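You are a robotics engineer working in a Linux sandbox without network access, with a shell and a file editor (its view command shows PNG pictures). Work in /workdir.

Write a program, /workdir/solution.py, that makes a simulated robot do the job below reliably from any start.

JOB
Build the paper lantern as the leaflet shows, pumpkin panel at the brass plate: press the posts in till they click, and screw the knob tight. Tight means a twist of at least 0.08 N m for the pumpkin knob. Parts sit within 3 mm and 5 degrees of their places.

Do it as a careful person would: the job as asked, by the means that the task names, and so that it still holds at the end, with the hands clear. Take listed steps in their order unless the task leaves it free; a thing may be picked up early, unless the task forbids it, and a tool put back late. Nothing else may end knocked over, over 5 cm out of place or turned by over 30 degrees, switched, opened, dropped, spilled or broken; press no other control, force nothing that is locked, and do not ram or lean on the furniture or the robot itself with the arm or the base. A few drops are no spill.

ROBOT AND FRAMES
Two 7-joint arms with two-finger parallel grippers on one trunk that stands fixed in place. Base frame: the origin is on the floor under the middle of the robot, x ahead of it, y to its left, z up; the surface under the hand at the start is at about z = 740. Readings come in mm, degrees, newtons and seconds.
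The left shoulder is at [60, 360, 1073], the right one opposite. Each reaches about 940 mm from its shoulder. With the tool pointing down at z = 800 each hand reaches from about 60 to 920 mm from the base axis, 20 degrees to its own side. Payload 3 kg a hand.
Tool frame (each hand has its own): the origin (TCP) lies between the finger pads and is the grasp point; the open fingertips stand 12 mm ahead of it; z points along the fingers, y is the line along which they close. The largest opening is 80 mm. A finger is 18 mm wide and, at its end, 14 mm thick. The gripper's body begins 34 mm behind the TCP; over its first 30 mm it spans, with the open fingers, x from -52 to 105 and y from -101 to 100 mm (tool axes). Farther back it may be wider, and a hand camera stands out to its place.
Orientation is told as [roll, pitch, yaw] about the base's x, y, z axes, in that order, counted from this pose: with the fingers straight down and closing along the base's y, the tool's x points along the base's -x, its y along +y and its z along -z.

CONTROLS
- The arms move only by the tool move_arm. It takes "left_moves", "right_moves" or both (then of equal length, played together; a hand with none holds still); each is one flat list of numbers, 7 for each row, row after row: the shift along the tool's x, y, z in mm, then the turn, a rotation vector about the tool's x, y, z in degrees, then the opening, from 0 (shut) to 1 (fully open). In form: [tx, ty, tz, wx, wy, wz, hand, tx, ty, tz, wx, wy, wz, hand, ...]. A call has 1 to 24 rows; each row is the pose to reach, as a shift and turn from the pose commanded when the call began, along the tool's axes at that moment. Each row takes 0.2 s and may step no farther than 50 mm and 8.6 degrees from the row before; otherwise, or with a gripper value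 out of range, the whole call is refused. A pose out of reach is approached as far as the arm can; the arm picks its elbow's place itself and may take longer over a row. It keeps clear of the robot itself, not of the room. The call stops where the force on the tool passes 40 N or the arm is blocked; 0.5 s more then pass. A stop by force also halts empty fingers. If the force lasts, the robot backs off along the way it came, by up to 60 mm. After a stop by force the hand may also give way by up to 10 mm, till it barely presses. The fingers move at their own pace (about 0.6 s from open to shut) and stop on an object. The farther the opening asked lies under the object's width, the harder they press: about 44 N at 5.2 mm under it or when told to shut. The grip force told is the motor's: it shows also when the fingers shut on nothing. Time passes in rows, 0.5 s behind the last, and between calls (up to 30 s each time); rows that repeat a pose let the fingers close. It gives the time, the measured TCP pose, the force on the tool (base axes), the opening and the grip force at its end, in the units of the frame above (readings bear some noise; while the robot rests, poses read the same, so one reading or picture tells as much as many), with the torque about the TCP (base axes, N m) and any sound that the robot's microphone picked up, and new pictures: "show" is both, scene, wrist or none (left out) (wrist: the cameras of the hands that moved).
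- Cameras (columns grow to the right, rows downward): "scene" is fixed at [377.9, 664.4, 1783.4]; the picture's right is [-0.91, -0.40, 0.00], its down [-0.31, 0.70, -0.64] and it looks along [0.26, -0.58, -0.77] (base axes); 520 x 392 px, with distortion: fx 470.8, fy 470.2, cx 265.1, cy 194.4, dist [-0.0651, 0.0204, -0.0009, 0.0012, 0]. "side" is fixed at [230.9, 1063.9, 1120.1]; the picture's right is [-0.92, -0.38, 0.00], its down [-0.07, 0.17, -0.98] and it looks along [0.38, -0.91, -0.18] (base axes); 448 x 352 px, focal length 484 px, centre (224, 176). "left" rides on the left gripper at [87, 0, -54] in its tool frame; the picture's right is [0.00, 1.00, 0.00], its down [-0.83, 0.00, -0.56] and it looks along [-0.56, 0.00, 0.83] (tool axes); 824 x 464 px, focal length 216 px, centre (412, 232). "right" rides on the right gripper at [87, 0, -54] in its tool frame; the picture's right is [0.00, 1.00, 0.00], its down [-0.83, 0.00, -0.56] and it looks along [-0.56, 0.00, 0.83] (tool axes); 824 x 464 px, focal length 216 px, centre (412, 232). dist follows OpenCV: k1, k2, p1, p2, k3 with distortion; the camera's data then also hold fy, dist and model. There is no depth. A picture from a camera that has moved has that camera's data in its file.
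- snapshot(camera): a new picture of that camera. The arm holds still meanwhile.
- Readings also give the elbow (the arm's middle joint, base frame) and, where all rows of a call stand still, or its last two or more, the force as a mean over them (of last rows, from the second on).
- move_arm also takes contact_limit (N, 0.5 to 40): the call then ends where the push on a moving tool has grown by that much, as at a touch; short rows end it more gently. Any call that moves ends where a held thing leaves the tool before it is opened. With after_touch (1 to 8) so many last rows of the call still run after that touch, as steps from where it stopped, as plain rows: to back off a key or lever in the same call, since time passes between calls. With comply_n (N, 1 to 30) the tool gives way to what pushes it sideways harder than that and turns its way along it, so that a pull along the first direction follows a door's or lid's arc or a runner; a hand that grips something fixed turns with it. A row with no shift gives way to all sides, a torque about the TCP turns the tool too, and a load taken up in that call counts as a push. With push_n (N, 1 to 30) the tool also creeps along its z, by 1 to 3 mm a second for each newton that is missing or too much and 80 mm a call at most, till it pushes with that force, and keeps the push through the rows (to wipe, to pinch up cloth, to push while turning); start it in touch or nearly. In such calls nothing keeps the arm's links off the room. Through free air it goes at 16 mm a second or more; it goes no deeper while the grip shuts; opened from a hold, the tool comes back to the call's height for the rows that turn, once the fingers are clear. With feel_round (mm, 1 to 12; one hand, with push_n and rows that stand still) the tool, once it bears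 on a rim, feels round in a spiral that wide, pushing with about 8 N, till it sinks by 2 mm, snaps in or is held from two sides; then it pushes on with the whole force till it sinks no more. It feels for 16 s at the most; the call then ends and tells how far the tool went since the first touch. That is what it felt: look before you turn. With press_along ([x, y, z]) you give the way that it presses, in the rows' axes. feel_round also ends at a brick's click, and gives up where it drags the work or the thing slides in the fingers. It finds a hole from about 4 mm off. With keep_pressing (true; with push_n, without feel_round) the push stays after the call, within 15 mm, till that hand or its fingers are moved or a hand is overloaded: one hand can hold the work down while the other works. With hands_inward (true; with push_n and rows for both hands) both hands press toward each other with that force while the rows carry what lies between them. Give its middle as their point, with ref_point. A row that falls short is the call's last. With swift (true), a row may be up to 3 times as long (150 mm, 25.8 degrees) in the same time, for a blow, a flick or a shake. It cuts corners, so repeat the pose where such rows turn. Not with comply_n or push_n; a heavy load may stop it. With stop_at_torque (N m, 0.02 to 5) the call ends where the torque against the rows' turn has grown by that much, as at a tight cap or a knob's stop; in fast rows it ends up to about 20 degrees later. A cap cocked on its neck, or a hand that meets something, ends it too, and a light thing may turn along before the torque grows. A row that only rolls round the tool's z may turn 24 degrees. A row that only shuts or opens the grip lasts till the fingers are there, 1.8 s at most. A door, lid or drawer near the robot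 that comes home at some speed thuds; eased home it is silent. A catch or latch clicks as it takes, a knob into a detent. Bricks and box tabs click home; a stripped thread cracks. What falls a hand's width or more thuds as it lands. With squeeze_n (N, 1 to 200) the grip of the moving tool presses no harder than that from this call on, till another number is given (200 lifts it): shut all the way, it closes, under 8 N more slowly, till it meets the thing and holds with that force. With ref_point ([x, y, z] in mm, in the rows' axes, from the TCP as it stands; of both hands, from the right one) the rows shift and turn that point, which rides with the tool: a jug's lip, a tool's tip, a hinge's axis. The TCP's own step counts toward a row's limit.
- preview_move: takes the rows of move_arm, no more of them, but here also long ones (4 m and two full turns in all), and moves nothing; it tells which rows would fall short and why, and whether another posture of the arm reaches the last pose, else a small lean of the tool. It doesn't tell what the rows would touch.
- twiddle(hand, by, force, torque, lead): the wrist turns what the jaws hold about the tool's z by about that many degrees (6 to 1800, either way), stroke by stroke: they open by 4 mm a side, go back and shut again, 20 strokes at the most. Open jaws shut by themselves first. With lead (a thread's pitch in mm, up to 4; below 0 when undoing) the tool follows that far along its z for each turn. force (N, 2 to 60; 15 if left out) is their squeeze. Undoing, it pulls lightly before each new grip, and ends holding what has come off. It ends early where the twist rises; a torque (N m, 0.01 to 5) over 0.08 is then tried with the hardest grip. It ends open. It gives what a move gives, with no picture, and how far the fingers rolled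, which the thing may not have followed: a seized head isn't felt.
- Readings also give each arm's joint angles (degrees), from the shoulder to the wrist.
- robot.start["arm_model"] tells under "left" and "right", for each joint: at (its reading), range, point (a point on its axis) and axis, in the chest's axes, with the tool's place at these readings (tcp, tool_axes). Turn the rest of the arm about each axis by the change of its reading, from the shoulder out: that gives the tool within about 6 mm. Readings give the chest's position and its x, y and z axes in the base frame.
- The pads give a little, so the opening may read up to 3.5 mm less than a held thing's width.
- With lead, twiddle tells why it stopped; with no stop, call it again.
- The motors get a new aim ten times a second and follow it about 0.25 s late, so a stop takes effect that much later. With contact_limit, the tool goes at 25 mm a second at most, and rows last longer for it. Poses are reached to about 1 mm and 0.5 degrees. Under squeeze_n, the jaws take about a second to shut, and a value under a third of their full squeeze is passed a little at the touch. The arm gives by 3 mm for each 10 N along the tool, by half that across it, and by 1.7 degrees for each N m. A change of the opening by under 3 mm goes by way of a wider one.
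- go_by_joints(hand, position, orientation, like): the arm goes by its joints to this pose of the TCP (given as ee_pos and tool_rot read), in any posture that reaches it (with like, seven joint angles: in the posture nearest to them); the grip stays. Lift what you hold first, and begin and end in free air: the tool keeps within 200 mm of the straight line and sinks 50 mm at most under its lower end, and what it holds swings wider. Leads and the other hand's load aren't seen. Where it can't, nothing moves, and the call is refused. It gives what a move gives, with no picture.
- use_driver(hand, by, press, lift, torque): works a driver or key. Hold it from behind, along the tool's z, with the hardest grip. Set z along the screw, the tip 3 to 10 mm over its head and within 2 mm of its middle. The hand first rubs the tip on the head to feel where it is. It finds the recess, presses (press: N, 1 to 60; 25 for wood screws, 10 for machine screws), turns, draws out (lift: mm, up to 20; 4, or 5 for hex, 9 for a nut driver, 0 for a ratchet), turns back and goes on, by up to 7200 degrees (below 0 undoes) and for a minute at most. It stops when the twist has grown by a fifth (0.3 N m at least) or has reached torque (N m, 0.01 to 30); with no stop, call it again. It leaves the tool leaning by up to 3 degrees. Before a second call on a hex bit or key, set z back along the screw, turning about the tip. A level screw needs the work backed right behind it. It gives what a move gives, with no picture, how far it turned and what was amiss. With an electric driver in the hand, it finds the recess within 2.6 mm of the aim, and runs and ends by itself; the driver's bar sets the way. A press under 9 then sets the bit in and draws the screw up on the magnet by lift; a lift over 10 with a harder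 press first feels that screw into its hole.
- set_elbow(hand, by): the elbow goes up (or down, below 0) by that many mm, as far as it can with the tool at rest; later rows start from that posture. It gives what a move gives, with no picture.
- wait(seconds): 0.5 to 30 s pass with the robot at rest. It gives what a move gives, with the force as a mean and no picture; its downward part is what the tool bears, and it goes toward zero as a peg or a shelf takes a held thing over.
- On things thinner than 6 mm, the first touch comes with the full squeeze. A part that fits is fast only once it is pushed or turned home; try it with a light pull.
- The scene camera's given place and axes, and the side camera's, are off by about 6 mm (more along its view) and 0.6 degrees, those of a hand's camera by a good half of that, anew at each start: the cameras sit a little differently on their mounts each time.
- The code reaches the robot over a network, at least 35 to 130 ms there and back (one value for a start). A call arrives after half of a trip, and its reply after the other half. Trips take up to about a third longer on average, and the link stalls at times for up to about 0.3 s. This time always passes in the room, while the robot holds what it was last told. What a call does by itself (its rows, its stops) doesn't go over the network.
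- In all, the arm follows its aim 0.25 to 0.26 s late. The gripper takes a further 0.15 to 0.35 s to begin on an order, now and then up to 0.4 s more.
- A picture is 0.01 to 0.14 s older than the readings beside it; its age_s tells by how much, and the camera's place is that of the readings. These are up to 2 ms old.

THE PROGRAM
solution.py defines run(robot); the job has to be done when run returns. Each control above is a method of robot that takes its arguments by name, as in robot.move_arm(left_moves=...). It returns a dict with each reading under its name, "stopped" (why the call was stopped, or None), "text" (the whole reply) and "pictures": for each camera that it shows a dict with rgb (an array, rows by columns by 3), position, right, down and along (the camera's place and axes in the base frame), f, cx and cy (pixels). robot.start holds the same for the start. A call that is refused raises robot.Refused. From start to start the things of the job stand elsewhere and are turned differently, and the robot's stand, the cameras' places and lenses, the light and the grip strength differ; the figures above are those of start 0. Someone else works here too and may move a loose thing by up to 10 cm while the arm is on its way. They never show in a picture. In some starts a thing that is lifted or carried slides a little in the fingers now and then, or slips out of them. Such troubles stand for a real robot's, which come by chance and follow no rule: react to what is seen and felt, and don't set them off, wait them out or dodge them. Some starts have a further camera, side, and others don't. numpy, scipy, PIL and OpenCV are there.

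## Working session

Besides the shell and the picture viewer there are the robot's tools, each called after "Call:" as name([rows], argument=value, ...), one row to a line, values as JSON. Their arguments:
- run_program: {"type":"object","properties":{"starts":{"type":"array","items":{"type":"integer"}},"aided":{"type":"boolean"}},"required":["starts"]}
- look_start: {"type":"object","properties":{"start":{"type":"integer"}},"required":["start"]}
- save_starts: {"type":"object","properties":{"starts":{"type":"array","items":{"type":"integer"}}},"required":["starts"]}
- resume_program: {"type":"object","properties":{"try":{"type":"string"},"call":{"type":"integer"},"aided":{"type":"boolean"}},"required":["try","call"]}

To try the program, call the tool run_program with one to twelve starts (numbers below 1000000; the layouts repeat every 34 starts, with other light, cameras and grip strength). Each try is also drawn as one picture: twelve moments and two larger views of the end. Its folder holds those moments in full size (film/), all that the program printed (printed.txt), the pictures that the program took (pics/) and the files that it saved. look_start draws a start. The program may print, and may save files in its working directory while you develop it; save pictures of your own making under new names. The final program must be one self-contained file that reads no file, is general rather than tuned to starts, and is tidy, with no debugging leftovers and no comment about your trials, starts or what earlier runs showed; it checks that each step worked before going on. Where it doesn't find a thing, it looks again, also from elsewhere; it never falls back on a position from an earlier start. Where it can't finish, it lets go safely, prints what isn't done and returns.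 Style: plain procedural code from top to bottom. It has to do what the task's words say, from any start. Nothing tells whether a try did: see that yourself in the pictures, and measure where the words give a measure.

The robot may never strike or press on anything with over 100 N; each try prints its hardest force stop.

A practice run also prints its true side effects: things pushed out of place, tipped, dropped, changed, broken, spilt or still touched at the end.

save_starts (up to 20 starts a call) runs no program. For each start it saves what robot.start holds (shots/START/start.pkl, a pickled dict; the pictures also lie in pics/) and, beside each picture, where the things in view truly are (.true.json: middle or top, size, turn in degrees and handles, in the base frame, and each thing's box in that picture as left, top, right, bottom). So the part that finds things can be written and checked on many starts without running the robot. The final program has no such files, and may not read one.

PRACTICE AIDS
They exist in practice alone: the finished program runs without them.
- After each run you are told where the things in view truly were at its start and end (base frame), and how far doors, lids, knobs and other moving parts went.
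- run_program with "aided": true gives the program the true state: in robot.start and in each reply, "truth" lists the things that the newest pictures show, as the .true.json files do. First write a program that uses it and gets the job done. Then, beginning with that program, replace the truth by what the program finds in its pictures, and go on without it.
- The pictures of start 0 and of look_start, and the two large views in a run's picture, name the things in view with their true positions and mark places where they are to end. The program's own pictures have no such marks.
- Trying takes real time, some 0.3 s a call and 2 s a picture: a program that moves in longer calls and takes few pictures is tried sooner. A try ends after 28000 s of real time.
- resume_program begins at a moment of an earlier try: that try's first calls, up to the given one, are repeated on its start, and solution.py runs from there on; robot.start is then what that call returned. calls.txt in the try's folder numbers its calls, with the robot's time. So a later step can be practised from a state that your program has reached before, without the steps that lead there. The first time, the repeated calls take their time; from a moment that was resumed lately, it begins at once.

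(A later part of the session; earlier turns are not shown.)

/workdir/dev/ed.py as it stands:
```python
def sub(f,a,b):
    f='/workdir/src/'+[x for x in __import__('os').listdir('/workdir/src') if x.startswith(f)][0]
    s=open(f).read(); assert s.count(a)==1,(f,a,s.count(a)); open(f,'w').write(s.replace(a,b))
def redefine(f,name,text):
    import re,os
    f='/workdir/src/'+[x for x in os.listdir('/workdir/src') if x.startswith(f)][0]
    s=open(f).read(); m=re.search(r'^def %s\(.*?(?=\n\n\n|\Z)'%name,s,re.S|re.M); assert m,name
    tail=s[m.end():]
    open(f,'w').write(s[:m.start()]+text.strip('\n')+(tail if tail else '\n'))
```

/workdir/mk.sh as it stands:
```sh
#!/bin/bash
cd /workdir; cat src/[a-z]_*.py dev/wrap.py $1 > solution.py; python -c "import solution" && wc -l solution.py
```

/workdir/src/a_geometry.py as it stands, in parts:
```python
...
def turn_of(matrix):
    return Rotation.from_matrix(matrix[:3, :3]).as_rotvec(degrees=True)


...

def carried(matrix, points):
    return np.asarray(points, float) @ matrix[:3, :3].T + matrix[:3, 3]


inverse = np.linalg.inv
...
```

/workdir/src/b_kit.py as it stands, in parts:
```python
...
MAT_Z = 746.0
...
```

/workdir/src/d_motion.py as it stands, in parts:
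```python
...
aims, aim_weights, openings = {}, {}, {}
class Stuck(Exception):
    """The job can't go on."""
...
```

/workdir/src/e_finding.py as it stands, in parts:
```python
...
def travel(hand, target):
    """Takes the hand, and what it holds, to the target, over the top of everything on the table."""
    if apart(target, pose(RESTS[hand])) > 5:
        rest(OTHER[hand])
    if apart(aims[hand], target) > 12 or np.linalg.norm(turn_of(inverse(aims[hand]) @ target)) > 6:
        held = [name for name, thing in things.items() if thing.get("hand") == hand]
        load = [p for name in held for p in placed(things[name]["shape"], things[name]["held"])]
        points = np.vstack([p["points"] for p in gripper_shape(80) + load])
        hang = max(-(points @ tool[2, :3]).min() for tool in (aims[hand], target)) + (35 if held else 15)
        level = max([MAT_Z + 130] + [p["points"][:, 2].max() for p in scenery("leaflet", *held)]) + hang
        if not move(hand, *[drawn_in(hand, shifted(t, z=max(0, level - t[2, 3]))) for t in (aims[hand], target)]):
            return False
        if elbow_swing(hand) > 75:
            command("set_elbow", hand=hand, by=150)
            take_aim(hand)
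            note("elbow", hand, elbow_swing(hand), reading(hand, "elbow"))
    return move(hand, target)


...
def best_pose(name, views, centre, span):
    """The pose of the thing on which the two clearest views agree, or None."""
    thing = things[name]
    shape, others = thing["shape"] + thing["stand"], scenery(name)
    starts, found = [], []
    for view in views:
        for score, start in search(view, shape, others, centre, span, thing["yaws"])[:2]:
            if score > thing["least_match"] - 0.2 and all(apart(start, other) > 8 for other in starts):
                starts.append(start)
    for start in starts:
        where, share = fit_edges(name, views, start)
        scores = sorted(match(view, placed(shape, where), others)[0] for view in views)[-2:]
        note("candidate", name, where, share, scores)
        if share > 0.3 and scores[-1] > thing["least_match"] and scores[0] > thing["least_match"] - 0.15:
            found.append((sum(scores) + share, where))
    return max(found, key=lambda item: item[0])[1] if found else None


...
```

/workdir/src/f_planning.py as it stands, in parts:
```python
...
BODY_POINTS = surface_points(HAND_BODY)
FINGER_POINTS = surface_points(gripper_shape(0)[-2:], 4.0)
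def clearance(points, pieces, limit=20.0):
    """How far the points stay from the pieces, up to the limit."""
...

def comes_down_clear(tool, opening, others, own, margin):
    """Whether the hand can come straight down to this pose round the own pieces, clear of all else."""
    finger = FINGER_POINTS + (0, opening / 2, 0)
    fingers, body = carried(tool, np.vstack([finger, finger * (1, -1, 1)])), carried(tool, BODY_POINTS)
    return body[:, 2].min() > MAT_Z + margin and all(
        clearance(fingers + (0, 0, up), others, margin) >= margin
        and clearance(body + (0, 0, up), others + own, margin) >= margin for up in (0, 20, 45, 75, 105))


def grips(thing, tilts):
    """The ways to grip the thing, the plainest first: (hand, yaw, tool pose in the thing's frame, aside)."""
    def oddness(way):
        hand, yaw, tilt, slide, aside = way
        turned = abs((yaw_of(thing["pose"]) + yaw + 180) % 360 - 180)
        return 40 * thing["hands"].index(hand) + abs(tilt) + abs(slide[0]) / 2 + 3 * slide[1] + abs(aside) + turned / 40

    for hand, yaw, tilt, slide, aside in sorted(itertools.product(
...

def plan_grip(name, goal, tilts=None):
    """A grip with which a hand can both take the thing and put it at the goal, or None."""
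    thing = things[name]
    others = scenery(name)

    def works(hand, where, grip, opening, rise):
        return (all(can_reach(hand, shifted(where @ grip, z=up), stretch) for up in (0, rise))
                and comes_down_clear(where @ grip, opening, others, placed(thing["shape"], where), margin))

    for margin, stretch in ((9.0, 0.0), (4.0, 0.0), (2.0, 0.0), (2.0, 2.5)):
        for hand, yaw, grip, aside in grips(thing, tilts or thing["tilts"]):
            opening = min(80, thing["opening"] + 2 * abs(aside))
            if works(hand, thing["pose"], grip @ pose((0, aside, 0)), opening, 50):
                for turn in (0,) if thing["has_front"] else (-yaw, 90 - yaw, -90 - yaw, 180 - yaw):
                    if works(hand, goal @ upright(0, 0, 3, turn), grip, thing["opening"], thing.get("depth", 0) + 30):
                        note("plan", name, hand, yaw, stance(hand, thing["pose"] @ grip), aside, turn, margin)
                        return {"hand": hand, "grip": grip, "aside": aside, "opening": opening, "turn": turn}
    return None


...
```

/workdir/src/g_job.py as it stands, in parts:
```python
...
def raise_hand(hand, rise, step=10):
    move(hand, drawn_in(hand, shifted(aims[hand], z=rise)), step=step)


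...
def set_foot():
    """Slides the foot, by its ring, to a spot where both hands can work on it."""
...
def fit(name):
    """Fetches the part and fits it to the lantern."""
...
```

```bash
cd /workdir; cat src/g_job.py
```

```text
# ---------------------------------------------------------------- handling

def raise_hand(hand, rise, step=10):
    move(hand, drawn_in(hand, shifted(aims[hand], z=rise)), step=step)


def approach(name, plan):
    """Brings the open hand round the thing, measuring it on the way. False if it has moved."""
    thing, hand = things[name], plan["hand"]
    grip = plan["grip"] @ pose((0, plan["aside"], 0))
    planned = thing["pose"]
    top = max(p["points"][:, 2].max() for p in thing["shape"]) - thing["height"]
    openings[hand] = plan["opening"]
    for rise in (max(top + 35, MAT_Z + 160 - (planned @ grip)[2, 3]), top + 22, 0):
        target = shifted(thing["pose"] @ grip, z=rise)
        if rise > top + 22:
            arrived = travel(hand, drawn_in(hand, target))
        else:
            arrived = move(hand, target, step=5, contact_limit=4)
        if not measure(name, look(hand)):
            note("GONE", name)
            find(name)
            return False
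        moved = apart(thing["pose"], planned) > 8 or np.linalg.norm(turn_of(inverse(planned) @ thing["pose"])) > 10
        if moved or not arrived:
            note("MOVED" if moved else "BLOCKED", name)
            return False
    return apart(thing["pose"] @ grip, tool_pose(hand)) < 2.5


def holds(name, hand):
    return abs(reading(hand, "width") - things[name]["width"]) < 2


def close_on(name, plan):
    """Shuts the hand and notes how the thing lies in it. False if the width is not the thing's."""
    thing, hand = things[name], plan["hand"]
    slack = inverse(tool_pose(hand)) @ thing["pose"] @ plan["grip"]
    set_opening(hand, 0, squeeze_n=thing["squeeze"])
    note("closed", name, reading(hand, "width"), slack)
    if not holds(name, hand):
        note("WIDTH", name)
        set_opening(hand, plan["opening"])
        return False
    thing.update(hand=hand, taken_from=thing["pose"],
                 held=pose(slack[:3, 3] * (1, 0, 1), (0, turn_of(slack)[1], 0)) @ inverse(plan["grip"]))
    return True


def let_go(name, hand):
    thing = things[name]
    thing.update(hand=None, pose=tool_pose(hand) @ thing["held"])
    set_opening(hand, thing["opening"])
    raise_hand(hand, 45)


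def pick(name, goal, tilts=None):
    """Takes the thing with a grip that suits the goal. Returns the plan, or None if there is no such grip."""
    for _ in range(6):
        plan = plan_grip(name, goal, tilts)
        if plan is None:
            return None
        if approach(name, plan) and close_on(name, plan):
            return plan
        raise_hand(plan["hand"], 45)
    raise Stuck(f"the {name} can't be gripped")


def lift(name, hand):
    raise_hand(hand, 26, step=6)
    return holds(name, hand)


def carry(name, hand, where):
    """Takes the held thing to this pose. False if it is lost on the way."""
    travel(hand, drawn_in(hand, where @ inverse(things[name]["held"])))
    return holds(name, hand)


def measure_held(name, hand):
    """Measures how the thing lies in the hand. Where it fits badly there, it may have slid or swung,
    which the other hand's camera helps to tell from the side. Returns this hand's view."""
    thing, view = things[name], look(hand)
    tool, shape, others = view["tool"], placed(thing["shape"], thing["held"]), scenery(name)
    fine, rough = (0.5, 0.3, 0.7, 0.1, 0.3, 0.2), (0.7, 0.4, 1.5, 0.1, 0.7, 0.2)
    where, share = refine([view], shape, others, tool, fine, (3, 2, 1.5))
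    note("held", name, inverse(tool) @ where, share)
    if share < 0.8:
        views = [view, look(OTHER[hand])]
        views[1]["fingers"] += view["fingers"]

        def merits(at):
            return np.array([edge_share(v, placed(shape, at), others) for v in views])

        starts = [shifted(tool, z=-drop) @ pose(turn=(0, swing, 0)) for drop in range(32) for swing in thing["swings"]]
        starts.sort(key=lambda at: -merits(at).sum())
        slid = max((refine(views, shape, others, at, rough)[0] for at in starts[:5]), key=lambda at: merits(at).sum())
        gain = merits(slid) - merits(where)
        note("   loose", inverse(tool) @ slid, merits(where), merits(slid))
        if gain[0] > 0.15 and gain.sum() > 0.3:
            note("SLID", name, inverse(tool) @ slid)
            where = refine([view], shape, others, slid, fine, (3, 2, 1.5))[0]
    thing["held"] = inverse(tool) @ where @ thing["held"]
    thing["pose"] = tool @ thing["held"]
    return view


def recover(name, hand):
    """Looks for a thing that has left the hand."""
    things[name]["hand"] = None
    note("LOST", name)
    look(hand)
    set_opening(hand, things[name]["opening"])
    find(name)


def put_down(name, hand, where):
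    """Lowers the held thing at this pose until it bears, and lets go. False if it is lost on the way."""
    if not carry(name, hand, shifted(where, z=25)):
        return False
    measure_held(name, hand)
    move(hand, shifted(where, z=22) @ inverse(things[name]["held"]))
    move(hand, shifted(where, z=-10) @ inverse(things[name]["held"]), step=2, contact_limit=3)
    let_go(name, hand)
    return True


def park(name, spot):
    """Moves a loose thing to a free place on the mat."""
    for goal in parking_spots(name, spot):
        plan = pick(name, goal, (0, 4, -4, 8, -8, 12, -12, 20, -20, 30, -30))
        if plan is not None:
            hand = plan["hand"]
            if not (lift(name, hand) and put_down(name, hand, goal @ upright(0, 0, 0, plan["turn"]))):
                recover(name, hand)
            elif not measure(name, look(hand)):
                find(name)
            return
    raise Stuck(f"the {name} is out of the hands' reach")


# ---------------------------------------------------------------- the leaflet's steps

STROKE = 168.0
TIGHT = 0.18


def set_foot():
    """Slides the foot, by its ring, to a spot where both hands can work on it."""
    foot = things["foot"]
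    spot = choose_spot()
    note("spot", spot)
    for _ in range(5):
        for name in LOOSE:
            if in_the_way(name, things[name]["pose"], spot):
                park(name, spot)
        if apart(foot["pose"], spot) < 4 and abs(yaw_of(inverse(spot) @ foot["pose"])) < 5:
            return
        start = foot["pose"]
        plan = pick("foot", spot)
        if plan is None:
            break
        hand = plan["hand"]
        if apart(foot["pose"], start) < 8:
            move(hand, spot @ inverse(foot["held"]), step=6, turn=4, contact_limit=12)
        let_go("foot", hand)
        foot["pose"] = upright(*foot["pose"][:2, 3], MAT_Z, yaw_of(foot["pose"]))
        if not measure("foot", look(hand)):
            find("foot")
    raise Stuck("the foot can't be brought within reach")


def seat_of(name, turn=0):
    return things["foot"]["pose"] @ things[name]["seat"] @ upright(0, 0, 0, turn)


def above_seat(name, hand):
    return (tool_pose(hand) @ things[name]["held"])[2, 3] - seat_of(name)[2, 3]


def is_home(name, hand):
    return "snap" in link["sounds"] or above_seat(name, hand) < things[name]["leeway"]


def line_up(name, plan):
    """Brings the held part right over its seat, measuring both. False if the part is lost."""
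    thing, hand = things[name], plan["hand"]
    gaps = [125, 30] if name == "tea light" else [42, 10]
    for _ in range(6):
        if not carry(name, hand, shifted(seat_of(name, plan["turn"]), z=thing["depth"] + gaps[0])):
            return False
        aimed = seat_of(name, plan["turn"]) @ inverse(thing["held"])
        if not measure("foot", measure_held(name, hand)):
            note("GONE", "foot")
            find("foot")
        elif apart(aimed, seat_of(name, plan["turn"]) @ inverse(thing["held"])) < 5:
            gaps.pop(0)
            if not gaps:
                return True
    raise Stuck(f"the {name} can't be lined up with its seat")


def feel_for_grooves(hand):
    """Lets a panel that bears on the posts' tops feel round until it sinks."""
    downward = [float(v) for v in -aims[hand][2, :3]]
    command("move_arm", **{hand + "_moves": [0] * 14}, push_n=3, feel_round=3, press_along=downward)
    take_aim(hand)


def lower_in(name, plan, nudge):
    """Lowers the held part into its seat until it bears. A post that hasn't clicked is pressed on,
    and the knob is given its first turn."""
    thing, hand = things[name], plan["hand"]
    tool = shifted(seat_of(name, plan["turn"]) @ inverse(thing["held"]), *nudge)
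    move(hand, shifted(tool, z=thing["depth"] + 5))
    if name.endswith("panel"):
        if not move(hand, shifted(tool, z=thing["depth"] - 12), step=1.5, contact_limit=thing["push"]):
            feel_for_grooves(hand)
            note("felt", inverse(seat_of(name)) @ tool_pose(hand) @ thing["held"], reading(hand, "ft_force"))
        if above_seat(name, hand) > thing["depth"] - 7:
            return
        if not move(hand, shifted(tool, z=6), step=5, contact_limit=2 * thing["push"]):
            return
    move(hand, shifted(tool, z=-7), step=1, contact_limit=thing["push"])
    note("lowered", name, above_seat(name, hand), inverse(tool) @ tool_pose(hand), reading(hand, "ft_force"), reading(hand, "ft_torque"), link["sounds"])
    if name.startswith("post") and "snap" not in link["sounds"] and above_seat(name, hand) < 5:
        note("NOSNAP")
        move(hand, shifted(tool, z=-12), step=1, contact_limit=2 * thing["push"])
    if name == "knob" and above_seat(name, hand) < thing["depth"] + 2:
        move(hand, aims[hand] @ pose(turn=(0, 0, STROKE)), turn=8.4, push_n=3)
        take_aim(hand)
        note("started", above_seat(name, hand), tool_pose(hand))


def bring_home(name, plan):
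    """Puts the held part in its seat; after a miss it measures anew and aims a little to one side.
    False if the part is lost."""
    hand = plan["hand"]
    for nudge in [(0, 0), (0, 0), (0.9, 0), (-0.9, 0), (0, 0.9), (0, -0.9), (0, 0), (1, 1), (-1, -1), (1, -1), (-1, 1)]:
        if not line_up(name, plan):
            return False
        lower_in(name, plan, nudge)
        if not holds(name, hand):
            return False
        if not is_home(name, hand):
            measure_held(name, hand)
        if is_home(name, hand):
            return True
        note("MISS", name, round(above_seat(name, hand)))
        raise_hand(hand, things[name]["depth"] + 10 - above_seat(name, hand), step=5)
    raise Stuck(f"the {name} doesn't go in")


def resists(hand):
    """Twists on slowly. True if the twist grows well past what counts as tight."""
    for _ in range(8):
        play(hand, [aims[hand] @ pose(turn=(0, 0, 3))] * 8)
        note("twist", reading(hand, "ft_torque"), reading(hand, "ft_force"), reading(hand, "width"), tool_pose(hand))
        if reading(hand, "ft_torque")[2] > TIGHT:
            return True
    return False


def screw_tight(hand):
    """Runs the knob down its stud stroke by stroke, pressing so that the lantern doesn't turn along.
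    False if the knob is lost."""
    knob = things["knob"]
    rise = above_seat("knob", hand)
    knob.update(hand=None, pose=shifted(seat_of("knob"), z=rise))
    for _ in range(24):
        set_opening(hand, knob["opening"])
        yaw = wrist_middle(hand, aims[hand]) + STROKE / 2
        move(hand, aims[hand] @ pose(turn=(0, 0, stance(hand, aims[hand])[5] - yaw)), turn=20)
        view = look(hand)
        if not measure("foot", view):
            find("foot")
        knob["pose"] = shifted(seat_of("knob"), z=rise)
        note("knob seen", rise, inverse(seat_of("knob")) @ fit_edges("knob", [view], knob["pose"])[0])
        grip = pointing_down(*shifted(knob["pose"], z=knob["height"])[:3, 3], yaw)
        travel(hand, grip)
        set_opening(hand, 0, squeeze_n=knob["squeeze"])
        if not holds("knob", hand):
            return False
        move(hand, shifted(grip, z=-3))
        note("pressed", reading(hand, "ft_force"), reading(hand, "width"))
        if move(hand, aims[hand] @ pose(turn=(0, 0, STROKE)), turn=12, stop_at_torque=0.15):
            note("stroke", reading(hand, "ft_torque"), reading(hand, "ft_force"), tool_pose(hand), elbow_swing(hand))
            rise = max(0.0, rise - KNOB_PITCH * STROKE / 360)
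        else:
            note("stopped", reading(hand, "ft_torque"), reading(hand, "ft_force"), tool_pose(hand))
            move(hand, shifted(aims[hand], z=-4.5), step=1.5)
            if resists(hand):
                raise_hand(hand, 4.5)
                return True
    raise Stuck("the knob doesn't get tight")


def sits(name, hand):
    """Looks whether the part sits in its seat, from another side if need be."""
    thing = things[name]
    thing["pose"] = seat_of(name)
    _, _, z, _, _, yaw = stance(hand, aims[hand])
    for yaw in (yaw, wrist_middle(hand, aims[hand]) - 45, wrist_middle(hand, aims[hand]) + 45):
        view = look_from(hand, pointing_down(*things["foot"]["pose"][:2, 3], max(z, MAT_Z + 185), yaw))
        measure("foot", view)
        thing["pose"] = seat_of(name)
        where, share = refine([view], thing["shape"], scenery(name), seat_of(name), (2, 2, 2, 0.5, 0.5, 1))
        note("sits", name, inverse(seat_of(name)) @ where, share)
        if share > 0.55 and np.linalg.norm((where - seat_of(name))[:3, 3]) < 2.2:
            return True
        note("UNSEEN", name)
    if share > 0.55:
        thing["pose"] = where
    else:
        find(name)
    return False


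def fit(name):
    """Fetches the part and fits it to the lantern."""
    thing = things[name]
    for _ in range(5):
        plan = pick(name, seat_of(name))
        if plan is None and name in LOOSE:
            park(name, things["foot"]["pose"])
            continue
        if plan is None:
            raise Stuck(f"no hand can take the {name} to its seat")
        hand, link["sounds"] = plan["hand"], ""
        if name == "knob":
            plan["turn"] = wrist_middle(hand, seat_of(name)) + STROKE / 2 - yaw_of(seat_of(name) @ plan["grip"] @ DOWN)
        if not (lift(name, hand) and bring_home(name, plan) and (name != "knob" or screw_tight(hand))):
            recover(name, hand)
            continue
        let_go(name, hand)
        if sits(name, hand):
            things["foot"]["shape"] = things["foot"]["shape"] + placed(things.pop(name)["shape"], thing["seat"])
            if name == "roof":
                things["foot"]["spread"] = (5, 5, 1, 0, 0, 5)
            return
    raise Stuck(f"the {name} can't be fitted")


def clear_hands():
    """Puts back whatever a hand still holds, and takes both hands away."""
    for name, thing in things.items():
        if thing.get("hand"):
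            put_down(name, thing["hand"], thing["taken_from"])
    for hand in SHOULDERS:
        if openings[hand] == 0:
            set_opening(hand, 50)
            raise_hand(hand, 45)
        rest(hand)


def run(robot):
    link.update(robot=robot, reply=robot.start)
    things.clear()
    for hand in SHOULDERS:
        take_aim(hand)
        openings[hand] = 80
    to_do = list(kit())
    try:
        survey()
        while to_do:
            set_foot() if to_do[0] == "foot" else fit(to_do[0])
            to_do.pop(0)
        print("The lantern is built, and its knob is tight.")
    except (Stuck, robot.Refused) as reason:
        print(f"Stopped: {reason}. Not done: {', '.join(to_do)}.")
    clear_hands()
```

```bash
cd /workdir; cat dev/ed.py dev/off.py dev/drop.py dev/e11.py dev/fallen.py dev/t18.py; python -c "import pyflakes" ; python -c "import pycodestyle"; ls runs | tail -5
```

```text
def sub(f,a,b):
    f='/workdir/src/'+[x for x in __import__('os').listdir('/workdir/src') if x.startswith(f)][0]
    s=open(f).read(); assert s.count(a)==1,(f,a,s.count(a)); open(f,'w').write(s.replace(a,b))
def redefine(f,name,text):
    import re,os
    f='/workdir/src/'+[x for x in os.listdir('/workdir/src') if x.startswith(f)][0]
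    s=open(f).read(); m=re.search(r'^def %s\(.*?(?=\n\n\n|\Z)'%name,s,re.S|re.M); assert m,name
    tail=s[m.end():]
    open(f,'w').write(s[:m.start()]+text.strip('\n')+(tail if tail else '\n'))
import os;os.environ['OMP_NUM_THREADS']=os.environ['OPENBLAS_NUM_THREADS']='1'
import sys,pickle,numpy as np,cv2
sys.path[:0]=['/workdir','/workdir/dev']
from mont import mont
from PIL import Image
np.set_printoptions(precision=2,suppress=True,linewidth=200)
for f in ('a_geometry','b_kit','c_vision','d_motion','e_finding','f_planning','g_job'): exec(open(f'/workdir/src/{f}.py').read())
DOWN=np.diag([-1.,1,-1,1])
def tool_of(r,h):
    M=np.eye(4); M[:3,:3]=Rotation.from_euler('xyz',r[h+'_tool_rot'],degrees=True).as_matrix(); M=M@DOWN; M[:3,3]=r[h+'_ee_pos']; return M
def L(n,h):
    p=pickle.load(open(f'/workdir/runs/{n}.pkl','rb')); r=p['reading']
    v=make_view(h,p,tool_of(r,h),r[h+'_width']); v['truth']=p['truth']; return v
def fmt(M): return f"{M[:3,3].round(2)} rot {turn_of(M).round(2)}"
def overlay(v,shape,others=[],sc=4,pad=15,gamma=.7,whole=False,label=None):
    o=outlines(v,shape,others)
    uv=np.vstack([project(v,x[1]) for x in o]) if o else np.array([[0,0],[820,460.]])
    x0,y0=np.maximum(uv.min(0)-pad,0).astype(int);x1,y1=(uv.max(0)+pad).astype(int)
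    if whole: x0,y0,x1,y1=0,0,824,464
    if sc>10: sc=min(8,sc/max(x1-x0,y1-y0))
    im=cv2.resize((255*(np.clip(v['rgb'][y0:y1,x0:x1],0,255)/255.)**gamma).astype(np.uint8),None,fx=sc,fy=sc,interpolation=cv2.INTER_CUBIC)
    for p,P,n,*_ in o:
        px=project(v,P); off,c=edges_near(v,p['colour'],px,n,1.5)
        for (u,w),a,b in zip(px,off,c): cv2.circle(im,(int((u-x0+.5)*sc),int((w-y0+.5)*sc)),1,(0,255,255) if abs(a)<.6 and b>8 else (255,0,0),-1)
    if label: cv2.putText(im,str(label),(5,20),0,0.6,(255,0,255),2)
    return im
def show(ims,cols,f='/tmp/a.png'): Image.fromarray(mont(ims,cols)).save(f)
def fitdims(items,x0,free,reaches=(3,2,1.5,1.5),cal=None):
    """items(x)-> list of (view,shape_world,others); finite-difference on the outline points"""
    from scipy.optimize import least_squares
    x=dict(x0)
    for reach in reaches:
        marks=[]
        for k,(v,shape,others) in enumerate(items(x)):
            for p,P,n,*_ in outlines(v,shape,others):
                px=project(v,P); off,c=edges_near(v,p['colour'],px,n,reach); ok=c>12
                idx=[i for i,q in enumerate(shape) if q is p][0]
                # express P as blend of two vertices
                V=p['points']; order=cv2.convexHull(project(v,V).astype(np.float32),returnPoints=False)[:,0]
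                A=V[order];B=np.roll(A,-1,0); d=B-A
                t=np.clip(((P[:,None]-A)*d).sum(2)/((d*d).sum(1)+1e-9),0,1); e=np.linalg.norm(A+t[...,None]*d-P[:,None],axis=2); j=e.argmin(1)
                marks.append((k,idx,order[j][ok],np.roll(order,-1)[j][ok],t[np.arange(len(j)),j][ok][:,None],n[ok],(px+n*off[:,None])[ok]))
        def res(val):
            y=dict(x);y.update(zip(free,val)); it=items(y); o=[]
            for k,idx,a,b,t,n,q in marks:
                V=it[k][1][idx]['points']; o.append(((project(it[k][0],V[a]*(1-t)+V[b]*t)-q)*n).sum(1))
            o.append([(y[k]-x0[k])*0.03 for k in free])
            return np.concatenate(o)
        r=least_squares(res,[x[k] for k in free],loss='cauchy',f_scale=reach*.25,diff_step=None,x_scale=1,max_nfev=8); x.update(zip(free,r.x))
    items(x)
    print('n',len(r.fun),'med',np.median(abs(r.fun)).round(3),'inl',(abs(r.fun)<.6).mean().round(2),{k:round(float(x[k]),2) for k in free})
    return x
import json
def SV(i,h):
    s=pickle.load(open(f'/workdir/shots/{i}/start.pkl','rb'))
    v=make_view(h,s['pictures'][h],tool_of(s,h),80)
    v['truth']=json.load(open(f'/workdir/shots/{i}/pics/000_{h}.true.json'))['things']
    return v
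def u8(v): return np.clip(v['rgb'],0,255).astype(np.uint8)
def maskpic(v):
    o=np.full(v['rgb'].shape,128,np.uint8)
    for k,c in (('mat',(100,170,140)),('dark',(0,0,0)),('white',(255,255,255)),('brass',(255,255,0)),('orange',(255,128,0)),('red',(255,0,0)),('green',(0,255,0)),('purple',(160,0,255))): o[v['masks'][k]]=c
    return o
import glob
def _f(x):
    if isinstance(x, np.ndarray) and x.shape == (4, 4): return f"<{x[0,3]:.1f} {x[1,3]:.1f} {x[2,3]:.1f}|" + " ".join(f"{v:.1f}" for v in turn_of(x)) + ">"
    if isinstance(x, (float, np.floating)): return f"{x:.2f}"
    if isinstance(x, (list, tuple)): return "[" + " ".join(_f(v) for v in x) + "]"
    return str(x)
def note(*a): print(*[_f(x) for x in a])
def raw(run,n):
    d=f'/workdir/runs/{run[0]:03d}_start{run[1]}' if isinstance(run,tuple) else glob.glob(f'/workdir/runs/{run:03d}_*')[0]
    return pickle.load(open(d+f'/p{n}.pkl','rb'))
def P(run,n,state=False):
    p=raw(run,n); p['rgb']=cv2.imdecode(p['rgb'],1); r=p['reading']; h=p['hand']
    v=make_view(h,p,tool_of(r,h),r[h+'_width']); v['truth']=p['truth']; v['reading']=r; v['n']=n
    if state: things.clear(); things.update(p['things']); mounts.update(p['mounts'])
    return v
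def pics(run,ns,cols=2,crop=None,sc=1,gamma=.8):
    ims=[]
    for n in ns:
        im=(255*(u8(P(run,n))/255.)**gamma).astype(np.uint8)
        if crop: im=im[crop[1]:crop[3],crop[0]:crop[2]]
        im=cv2.resize(im,None,fx=sc,fy=sc,interpolation=cv2.INTER_CUBIC); cv2.putText(im,str(n),(5,20),0,0.7,(255,0,0),2); ims.append(im)
    show(ims,cols)
ff=_f

_rng = np.random.default_rng()
_drop = {"armed": None}
_play = play
def play(hand, poses, **options):
    if _drop["armed"] and len(poses) > 4:
        k = int(_rng.integers(2, max(4, int(0.8 * len(poses))))); k = min(k, 15); name = _drop["armed"]; _drop["armed"] = None
        part = poses[:k + 5]
        steps = [inverse(aims[hand]) @ p for p in part]
        rows = [float(v) for i, s in enumerate(steps) for v in (*s[:3, 3], *turn_of(s), 0 if i < k else (things[name]["width"] + 10) / 80)]
        command("move_arm", **{hand + "_moves": rows}); take_aim(hand)
        set_opening(hand, things[name]["width"] + 10)
        note("DROPPED", name, k, len(poses), tool_pose(hand))
        return False
    return _play(hand, poses, **options)

def _job(robot):
    link.update(robot=robot, reply=robot.start)
    for hand in SHOULDERS:
        take_aim(hand); openings[hand] = 80
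    survey(); set_foot()
    posts = [f"post {n}" for n in (1, 2, 3, 4)]
    if _rng.random() < 0.5: first, drops = [], posts + ["tea light", "knob", "roof"]
    else: first, drops = posts, ["acorn panel", "leaf panel", "bat panel", "pumpkin panel", "knob"]
    for name in first: fit(name)
    for name in drops:
        try:
            plan = pick(name, seat_of(name))
            if plan is None: continue
            hand = plan["hand"]; lift(name, hand); _drop["armed"] = name
            carry(name, hand, shifted(seat_of(name, plan["turn"]), z=things[name]["depth"] + 42))
            things[name]["hand"] = None; things[name].pop("pose"); look(hand)
        except Stuck as e: note("STUCK", e)
    note("overlook")
    seen = {}
    _look = look
    views = overlook("right", LOOKOUTS) + overlook("left", LOOKOUTS) + overlook("right", FURTHER_LOOKOUTS) + overlook("left", FURTHER_LOOKOUTS)
    note("close")
    r = link["robot"].r.snapshot(camera="scene")
    for t in r["truth"]:
        x, y, z = t["centre"]; note("end", t["name"], t["centre"], t["tilt"], t["foot_top_z"])
    for t in r["truth"]:
        x, y, z = t["centre"]
        if t["tilt"] > 15 and z > 700:
            note("over", t["name"], t["centre"])
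            look_from("left" if y > 0 else "right", pointing_down(x, y, MAT_Z + 150))
_run = _job
def colour_votes(name, views, points):
    """For each point, how far the views speak for the thing being there: they show its colour
    where no other thing accounts for it, and none shows the point bare."""
    colour, others = things[name]["shape"][0]["colour"], scenery(name)
    alike = [p for other, thing in things.items() if other != name and "pose" in thing
             and (other == "leaflet" or any(p["colour"] == colour for p in thing["shape"])) for p in body_of(other)]
    votes, witnesses = np.zeros(len(points)), np.zeros(len(points))
    for view in views:
        eye = camera_of(view)[:3, 3]
        seen = in_picture(view, project(view, points)) & ~blocked(eye, points, others + view["fingers"], 1.0)
        unexplained = ~blocked(eye, eye + 5 * (points - eye), alike, 2.0)
        votes += seen * np.where(colour_at(view, colour, points), unexplained, -2.0)
        witnesses += seen
    return np.where(witnesses > 1, votes / (witnesses + 1), -1.0).clip(min=-1)


def fallen_pose(name, views, step=3.0):
    """The pose of a thing that may lie any way up, or None."""
    thing = things[name]
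    main, others = thing["shape"][0], scenery(name)
    low = np.r_[things["mat"]["pose"][:2, 3] - TABLE_SPAN, TABLE_Z]
    size = (np.r_[2 * np.array(TABLE_SPAN), 140] / step).astype(int)
    grid = low + step * np.moveaxis(np.indices(size), 0, -1)
    likely = sum(colour_at(view, main["colour"], grid) for view in views) > 2
    votes = np.full(size, -1.0)
    votes[likely] = colour_votes(name, views, grid[likely])
    if not (votes > 0.2).any():
        return None
    middle = (main["points"].min(axis=0) + main["points"].max(axis=0)) / 2
    marks = 0.85 * (surface_points([main], 14.0) - middle)
    chance = np.random.default_rng(0)
    places, turns = chance.choice(grid[votes > 0.2], 6000), Rotation.random(6000, random_state=0)
    for scale in np.geomspace(20, 0.5, 20):
        turns = Rotation.from_rotvec(chance.normal(0, scale, (6000, 3)), degrees=True) * turns
        places = places + chance.normal(0, scale / 2, (6000, 3))
        cells = (places[:, :, None] + turns.as_matrix() @ marks.T - low[:, None]) / step
        sc = map_coordinates(votes, cells.swapaxes(0, 1), order=1, cval=-1).mean(axis=1)
        best = np.argsort(-sc)[:300].repeat(20)
        places, turns = places[best], turns[best]
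    rough = pose(places[0], turns[0].as_rotvec(degrees=True))
    fits = [refine(views, thing["shape"], others, rough @ pose(turn=(flip, 0, 0)) @ upright(0, 0, 0, roll) @ pose(-middle),
                   (5, 5, 5, 5, 5, 15), (5, 3, 2, 1.5))[0] for flip in (0, 180) for roll in (0, 30, 60)]
    merits = [np.mean([edge_share(view, placed(thing["shape"], where), others) for view in views]) for where in fits]
    note("fallen", name, likely.sum(), sc.max(), rough, merits)
    return fits[np.argmax(merits)]
from off import *
import re,time
exec(open('fallen.py').read())
for s in map(int,sys.argv[1:]):
    L_=open(f'/workdir/runs/021_start{s}/log.txt').read()
    n=int(re.search(r'p(\d+) overlook',L_)[1]); m=int(re.search(r'p(\d+) close$',L_,re.M)[1])
    views=[P((21,s),k,state=True) for k in range(n+1,m+1)]
    truth={(t['name'],tuple(t['centre'])):t for v in views for t in v['truth']}
    lost=[k for k in things if 'pose' not in things[k]]
    print('==',s,lost,len(views))
    for name in sorted(lost,key=lambda k:(k!='roof','post' not in k)):
        t=time.time()
        if name in LOOSE:
            w=best_pose(name,views,upright(*things["mat"]["pose"][:2, 3], things[name]["level"]),TABLE_SPAN) if 0 else None
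        w=fallen_pose(name,views)
        if w is None: print(name,'none'); continue
        pts=np.vstack([p['points'] for p in things[name]['shape']]); c=carried(w,(0,0,pts[:,2].max()/2))
        key={'post':'post','tea':'tea','knob':'knob','roof':'roof'}.get(name.split()[0],name.split()[0]+' lantern')
        T=min((t for t in truth.values() if key in t['name']),key=lambda t:np.linalg.norm(c-t['centre']))
        print('   ->',name,'err',(c-T['centre']).round(1),'tilt',round(np.degrees(np.arccos(w[2,2]))),T['tilt'],T['centre'],round(time.time()-t))
        things[name]['pose']=w
021_start2
021_start3
021_start5
021_start8
021_start9Traceback (most recent call last):
  File "<string>", line 1, in <module>
    import pyflakes
ModuleNotFoundError: No module named 'pyflakes'
Traceback (most recent call last):
  File "<string>", line 1, in <module>
    import pycodestyle
ModuleNotFoundError: No module named 'pycodestyle'
```

```bash
cd /workdir; grep -h " plan knob\| plan tea" runs/019/*/log.txt runs/020/*/log.txt | cut -c1-150 | awk '{$1="";$2="";$3="";print}' | sort | head -80; ls runs/021 runs/020 | head -40
```

```text
grep: runs/019/*/log.txt: No such file or directory
grep: runs/020/*/log.txt: No such file or directory
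ls: cannot access 'runs/021': No such file or directory
ls: cannot access 'runs/020': No such file or directory
```

```bash
cd /workdir; grep -h "candidate post\|found post\|GONE\|MOVED" runs/020_start1007/log.txt | cut -c1-170 | head -40; echo; grep -h " plan knob\| plan tea" runs/019_*/log.txt runs/020_*/log.txt | cut -c1-150 | awk '{$1="";$2="";$3="";print}' | sort | head -70; ls runs | grep 021
```

```text
72s c51 p14 candidate post 1 <661.3 -445.1 748.0|-0.0 0.0 0.3> 0.12 [0.05 0.67]
72s c51 p14 candidate post 1 <783.4 -129.7 748.0|0.0 0.0 0.1> 0.12 [0.14 0.48]
72s c51 p14 candidate post 1 <581.7 -419.7 748.0|-0.0 0.0 0.1> 0.20 [0.04 1.00]
72s c51 p14 candidate post 1 <640.1 99.3 748.0|0.1 -0.0 -2.2> 0.85 [0.95 1.00]
72s c51 p14 candidate post 1 <640.1 161.1 748.0|0.0 -0.1 -2.3> 0.84 [0.85 0.87]
72s c51 p14 candidate post 1 <640.0 223.0 748.0|-0.0 -0.1 -2.0> 0.79 [0.90 0.90]
72s c51 p14 candidate post 1 <640.5 285.3 748.0|-0.0 -0.1 -1.4> 0.91 [0.89 0.91]
72s c51 p14 found post 1 <640.1 99.3 748.0|0.1 -0.0 -2.2>
72s c51 p14 candidate post 2 <661.3 -445.1 748.0|-0.0 0.0 0.3> 0.12 [0.05 0.67]
72s c51 p14 candidate post 2 <783.4 -129.7 748.0|0.0 0.0 0.1> 0.12 [0.14 0.48]
72s c51 p14 candidate post 2 <581.7 -419.7 748.0|-0.0 0.0 0.1> 0.20 [0.04 1.00]
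72s c51 p14 candidate post 2 <640.9 99.8 748.0|-0.0 -0.0 -0.2> 1.00 [0.89 0.93]
72s c51 p14 candidate post 2 <640.1 161.0 748.0|0.0 -0.1 -2.4> 0.86 [0.85 0.87]
72s c51 p14 candidate post 2 <640.0 223.0 748.0|-0.0 -0.1 -2.0> 0.80 [0.90 0.90]
72s c51 p14 candidate post 2 <640.5 285.3 748.0|-0.0 -0.1 -1.4> 0.91 [0.89 0.91]
72s c51 p14 found post 2 <640.9 99.8 748.0|-0.0 -0.0 -0.2>
72s c51 p14 candidate post 3 <661.3 -445.1 748.0|-0.0 0.0 0.3> 0.12 [0.05 0.67]
72s c51 p14 candidate post 3 <783.4 -129.7 748.0|0.0 0.0 0.1> 0.12 [0.14 0.48]
72s c51 p14 candidate post 3 <581.7 -419.7 748.0|-0.0 0.0 0.1> 0.20 [0.04 1.00]
72s c51 p14 candidate post 3 <641.5 101.0 748.0|0.0 0.0 0.0> 0.00 [0.57 1.00]
72s c51 p14 candidate post 3 <640.1 161.0 748.0|0.0 -0.1 -2.4> 0.86 [0.85 0.87]
72s c51 p14 candidate post 3 <640.0 223.0 748.0|-0.0 -0.1 -2.0> 0.80 [0.89 0.90]
72s c51 p14 candidate post 3 <640.5 285.3 748.0|-0.0 -0.1 -1.4> 0.91 [0.89 0.91]
72s c51 p14 found post 3 <640.5 285.3 748.0|-0.0 -0.1 -1.4>
72s c51 p14 candidate post 4 <661.3 -445.1 748.0|-0.0 0.0 0.3> 0.12 [0.05 0.67]
72s c51 p14 candidate post 4 <783.4 -129.7 748.0|0.0 0.0 0.1> 0.12 [0.14 0.48]
72s c51 p14 candidate post 4 <581.7 -419.7 748.0|-0.0 0.0 0.1> 0.20 [0.04 1.00]
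72s c51 p14 candidate post 4 <641.5 101.0 748.0|0.0 0.0 0.0> 0.00 [0.57 1.00]
72s c51 p14 candidate post 4 <640.1 161.0 748.0|0.0 -0.1 -2.4> 0.89 [0.85 0.87]
72s c51 p14 candidate post 4 <640.0 223.0 748.0|-0.0 -0.1 -1.9> 0.86 [0.89 0.90]
72s c51 p14 candidate post 4 <638.5 284.0 748.0|0.0 0.0 0.0> 0.00 [0.88 0.96]
72s c51 p14 found post 4 <640.0 223.0 748.0|-0.0 -0.1 -1.9>
194s c112 p31 candidate post 2 <639.8 160.9 748.0|0.0 -0.1 0.8> 0.94 [0.97]
194s c112 p31 candidate post 2 <640.9 222.8 748.0|0.0 0.0 -0.2> 0.00 [0.85]
194s c112 p31 MOVED post 2

   plan knob right 0 [ 663.66 -152.12 762.6 0. 0. 0. ] 0 0 4.00
   plan knob right 0 [ 673.75 -293.19 761.92 0. 0. 0. ] 0 0 4.00
   plan knob right 0 [ 691.03 -249.83 762.1 0. 0. 0. ] 0 0 4.00
   plan knob right 0 [ 695.92 -274.86 762.02 0. 0. 0. ] 0 0 4.00
   plan knob right 0 [ 710.86 -245.74 762.08 0. 0. -0. ] 0 0 4.00
   plan knob right 0 [ 733.94 -202.06 762.41 0. 0. 0. ] 0 0 4.00
   plan knob right 0 [ 737.23 -258.15 762.35 0. 0. 0. ] 0 0 4.00
   plan knob right 0 [ 737.88 -291.92 762.03 0. 0. 0. ] 0 0 4.00
   plan knob right 0 [ 738.73 -290.99 762.04 0. 0. -0. ] 0 0 4.00
   plan knob right 0 [ 743.04 -167.87 762. 0. 0. 0. ] 0 0 4.00
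   plan knob right 0 [ 763.89 -259.89 762.37 0. 0. -0. ] 0 0 4.00
   plan knob right 0 [ 777.93 -286.92 761.82 0. 0. 0. ] 0 0 4.00
   plan knob right 0 [ 796.6 -258.2 762.02 0. 0. 0. ] 0 0 4.00
   plan knob right 0 [ 804.89 -262.68 762.09 0. 0. -0. ] 0 0 4.00
   plan knob right 0 [ 808.89 -246.33 762.32 0. 0. 0. ] 0 0 4.00
   plan knob right 0 [ 811.85 -209.91 761.99 0. 0. 0. ] 0 0 4.00
   plan knob right 330 [ 742.66 -201.28 762.24 0. 0. -30. ] 0 -330 4.00
   plan knob right 345 [ 820.17 -112.74 761.9 0. 0. -15. ] -8 -345 4.00
   plan knob right 45 [ 665.06 -148.93 762.26 0. 0. 45. ] 0 -45 4.00
   plan knob right 60 [ 666.68 -105.71 762.34 0. 0. 60. ] -8 -60 4.00
   plan knob right 60 [ 696.77 -176.98 762.15 0. 0. 60. ] 0 -60 4.00
   plan knob right 60 [ 733.07 -153. 762.1 0. 0. 60. ] 0 -60 4.00
   plan knob right 75 [ 756. -117.68 761.98 0. 0. 75. ] 0 -75 4.00
   plan knob right 75 [ 763.68 -111.27 762.08 0. 0. 75. ] 0 -75 4.00
   plan tea light right 0 [ 548.88 -362.81 764.07 -0.2 -17.13 -0.03] 0 0 9.00
   plan tea light right 0 [ 580.81 -176.02 765.68 0.52 0.04 0. ] 0 0 9.00
   plan tea light right 0 [ 585.24 -112.94 765.81 0.41 0.37 0. ] 0 0 9.00
   plan tea light right 0 [ 586.87 -185.48 765.42 0.19 0.34 -0.3 ] 0 0 9.00
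   plan tea light right 0 [ 587.89 -189.09 766.03 0.22 0.05 0. ] 0 0 9.00
   plan tea light right 0 [ 588.6 -215.5 760.31 0.03 -0.84 0. ] 0 0 9.00
   plan tea light right 0 [ 591.69 -229.3 764.5 0.14 0.24 0.2 ] 0 0 9.00
   plan tea light right 0 [ 601.53 -168.26 764.21 -0.14 -18.15 -0.02] 0 0 9.00
   plan tea light right 0 [ 633.92 -141.9 766.27 0.34 -0.13 0. ] 0 0 9.00
   plan tea light right 0 [ 638.95 -185.59 765.46 -0.01 0.08 -0.2 ] 0 0 9.00
   plan tea light right 0 [ 643.26 -103.9 765.48 0.21 -0.01 0. ] 0 0 9.00
   plan tea light right 0 [ 683.16 -375.38 765.89 -0.07 0.39 -0.2 ] 0 0 9.00
   plan tea light right 0 [ 688.75 -264.01 765.66 0.45 0.4 -0. ] 0 0 9.00
   plan tea light right 0 [ 733.25 -150.18 766.06 -0.04 0.33 0. ] -14 0 4.00
   plan tea light right 0 [ 760.58 -326.59 766.01 -0.21 0.28 0.1 ] 0 0 9.00
   plan tea light right 0 [538.43 150.36 760.21 0.01 -0.72 0. ] 0 0 9.00
   plan tea light right 0 [562.73 -38.75 766.27 0.02 -0.26 0. ] 0 0 9.00
   plan tea light right 0 [572.03 -98.95 765.78 -0.24 0.05 0. ] 0 0 9.00
   plan tea light right 0 [577.1 -48.98 765.4 0.07 -0.01 0. ] 0 0 9.00
   plan tea light right 0 [585.15 -62.35 760.17 0.23 -0.67 0. ] 0 0 9.00
   plan tea light right 0 [613. 35.72 765.6 0.02 -0.09 0. ] 0 0 9.00
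   plan tea light right 0 [624.95 -6.2 766.15 0.29 0.34 0. ] 0 0 9.00
   plan tea light right 0 [641.07 -46.86 766.11 0.22 -0.4 0. ] 0 0 9.00
   plan tea light right 0 [680.98 -32.28 765.98 0.12 0.07 0. ] 0 0 9.00
   plan tea light right 105 [ 858.42 -474.9 765.57 -0.15 -0.23 105. ] 14 -105 9.00
   plan tea light right 15 [ 591.39 -235.24 764.57 0.09 0.2 15. ] 0 -15 9.00
   plan tea light right 15 [ 592.36 -220.58 764.69 -0.25 0.03 15.1 ] 0 -15 9.00
   plan tea light right 15 [ 604.39 -219.39 765.63 -0. 0.12 15.1 ] 0 -15 9.00
   plan tea light right 15 [ 639.48 -135.05 764.82 0.13 0.08 15.1 ] 0 -15 9.00
   plan tea light right 150 [ 852.14 -327.14 766.11 0.17 -0.38 150. ] -8 -150 4.00
   plan tea light right 165 [ 857.42 -276.7 765.76 0.06 0.16 165. ] 8 -165 2.00
   plan tea light right 330 [ 735.85 -211.37 766.15 0.58 0.12 -30. ] 0 -330 9.00
   plan tea light right 60 [637.81 -48.12 766.22 0.45 -0.09 60. ] 0 -60 9.00
021_start0
021_start1
021_start10
021_start13
021_start14
021_start16
021_start17
021_start2
021_start3
021_start5
021_start8
021_start9
```

View /workdir/start0/pics/000_scene.png

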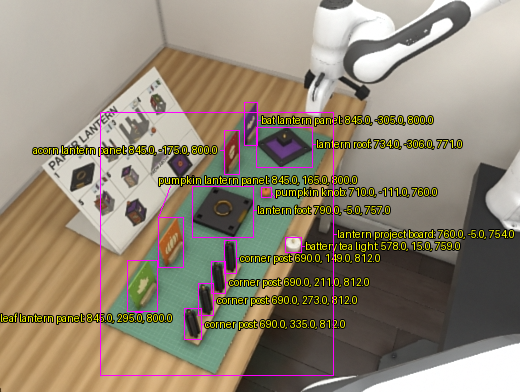

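```bash
cd /workdir/dev; cat > /tmp/e1.py <<'EOF'
import sys; sys.path.insert(0,'/workdir/dev')
from ed import *
sub('e_', '''        if share > 0.3 and scores[-1] > thing["least_match"] and scores[0] > thing["least_match"] - 0.15:
''', '''        vacant = clearance(carried(where, [thing["shape"][0]["points"].mean(axis=0)]), others) > -3
        if vacant and share > 0.3 and scores[-1] > thing["least_match"] and scores[0] > thing["least_match"] - 0.15:
''')
redefine('f_', 'comes_down_clear', '''
def comes_down_clear(tool, opening, others, own, margin):
    """Whether the hand can come straight down to this pose round the own pieces, clear of all else."""
    finger = FINGER_POINTS + (0, opening / 2, 0)
    fingers, body = carried(tool, np.vstack([finger, finger * (1, -1, 1)])), carried(tool, BODY_POINTS)
    if fingers[:, 2].min() < own[0]["points"][:, 2].min() - 1 or body[:, 2].min() < MAT_Z + margin:
        return False
    return all(clearance(fingers + (0, 0, up), others, margin) >= margin
               and clearance(body + (0, 0, up), others + own, margin) >= margin for up in (0, 20, 45, 75, 105))
''')
sub('f_', '''        return 40 * thing["hands"].index(hand) + abs(tilt) + abs(slide[0]) / 2 + 3 * slide[1] + abs(aside) + turned / 40
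''', '''        slope = abs(thing["pose"][2, :2] @ (-np.sin(np.radians(yaw)), np.cos(np.radians(yaw))))
        return (40 * thing["hands"].index(hand) + abs(tilt) + abs(slide[0]) / 2 + 3 * slide[1] + abs(aside)
                + turned / 40 + 200 * max(0, slope - 0.05))
''')
sub('f_', '''def plan_grip(name, goal, tilts=None):
    """A grip with which a hand can both take the thing and put it at the goal, or None."""''',
'''def plan_grip(name, goal, tilts=None, failed=()):
    """A grip, unlike the failed ones, with which a hand can take the thing and put it at the goal, or None."""''')
sub('f_', '''            opening = min(80, thing["opening"] + 2 * abs(aside))
''', '''            if any(hand == old["hand"] and angle_between(grip, old["grip"]) < 20 for old in failed):
                continue
            opening = min(80, thing["opening"] + 2 * abs(aside))
''')
sub('a_', '''def carried(matrix, points):''', '''def angle_between(a, b):
    return np.linalg.norm(turn_of(a.T @ b))


def carried(matrix, points):''')
sub('e_', 'np.linalg.norm(turn_of(inverse(aims[hand]) @ target)) > 6', 'angle_between(aims[hand], target) > 6')
sub('g_', 'np.linalg.norm(turn_of(inverse(planned) @ thing["pose"])) > 10', 'angle_between(planned, thing["pose"]) > 10')
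sub('a_', 'turn_of(a.T @ b)', 'turn_of(inverse(a) @ b)')
sub('g_', '''    for _ in range(6):
        plan = plan_grip(name, goal, tilts)
''', '''    tried = []
    for _ in range(7):
        plan = plan_grip(name, goal, tilts, tried[1:]) or plan_grip(name, goal, tilts)
''')
sub('g_', '''        raise_hand(plan["hand"], 45)
    raise Stuck(f"the {name} can't be gripped")''', '''        tried.append(plan)
        raise_hand(plan["hand"], 45)
    raise Stuck(f"the {name} can't be gripped")''')
sub('g_', '''            set_foot() if to_do[0] == "foot" else fit(to_do[0])
''', '''            if to_do[0] == "foot":
                set_foot()
            else:
                fit(to_do[0])
''')
EOF
python /tmp/e1.py; cd /workdir; ./mk.sh; cd dev; sed -i 's/for name in sorted(lost,key=lambda k:(k!=.roof.,.post. not in k)):/for name in [k for k in lost if "post" in k]:/' t18.py; timeout 560 python t18.py 0 1 2 3 5 8 9 10 13 14 16 17 2>&1 | cut -c1-220
```

```text
1276 solution.py
```

```bash
cd /workdir/dev; grep -c . ../runs/021_start*/log.txt; grep -h "DROPPED post" ../runs/021_start*/log.txt | wc -l; grep -l "DROPPED post" ../runs/021_start*/log.txt; cat t18.py | sed -n 10,14p; (time timeout 300 python -u t18.py 0 1) 2>&1 | tail -20
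```

```text
../runs/021_start0/log.txt:187
../runs/021_start1/log.txt:252
../runs/021_start10/log.txt:220
../runs/021_start13/log.txt:187
../runs/021_start14/log.txt:230
../runs/021_start16/log.txt:190
../runs/021_start17/log.txt:218
../runs/021_start2/log.txt:387
../runs/021_start3/log.txt:199
../runs/021_start5/log.txt:195
../runs/021_start8/log.txt:196
../runs/021_start9/log.txt:256
33
../runs/021_start0/log.txt
../runs/021_start10/log.txt
../runs/021_start13/log.txt
../runs/021_start16/log.txt
../runs/021_start17/log.txt
../runs/021_start2/log.txt
../runs/021_start3/log.txt
../runs/021_start5/log.txt
../runs/021_start8/log.txt
    print('==',s,lost,len(views))
    for name in [k for k in lost if "post" in k]:
        t=time.time()
        if name in LOOSE:
            w=best_pose(name,views,upright(*things["mat"]["pose"][:2, 3], things[name]["level"]),TABLE_SPAN) if 0 else None
== 0 ['post 1', 'post 2', 'post 3', 'post 4', 'tea light', 'roof', 'knob'] 14
fallen post 1 455920 0.93 <730.9 147.3 759.2|-61.1 59.8 78.8> [0.31 0.29 0.24 0.30 0.33 0.32]
   -> post 1 err [ 0.3  8.9 -2.2] tilt 105 96 [732.0, 141.0, 761.0] 11
fallen post 2 455920 0.91 <620.4 31.5 754.0|-34.9 -117.3 126.3> [0.58 0.51 0.58 0.39 0.39 0.32]
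   -> post 2 err [0.3 0.9 0.9] tilt 90 90 [619.0, 31.0, 755.0] 14
fallen post 3 455920 0.77 <694.9 -272.3 749.9|-80.1 -84.5 -111.7> [0.31 0.27 0.31 0.33 0.33 0.31]
   -> post 3 err [  76.4 -304.3   -7.3] tilt 89 90 [619.0, 31.0, 755.0] 17
fallen post 4 455920 0.73 <786.7 187.2 767.5|-105.6 -5.6 133.6> [0.23 0.28 0.28 0.46 0.41 0.53]
   -> post 4 err [16.3 -1.2 -5.1] tilt 100 92 [772.0, 189.0, 773.0] 19
== 1 ['acorn panel', 'leaf panel', 'bat panel', 'pumpkin panel', 'knob'] 14

real	1m2.720s
user	0m54.375s
sys	0m8.306s
```

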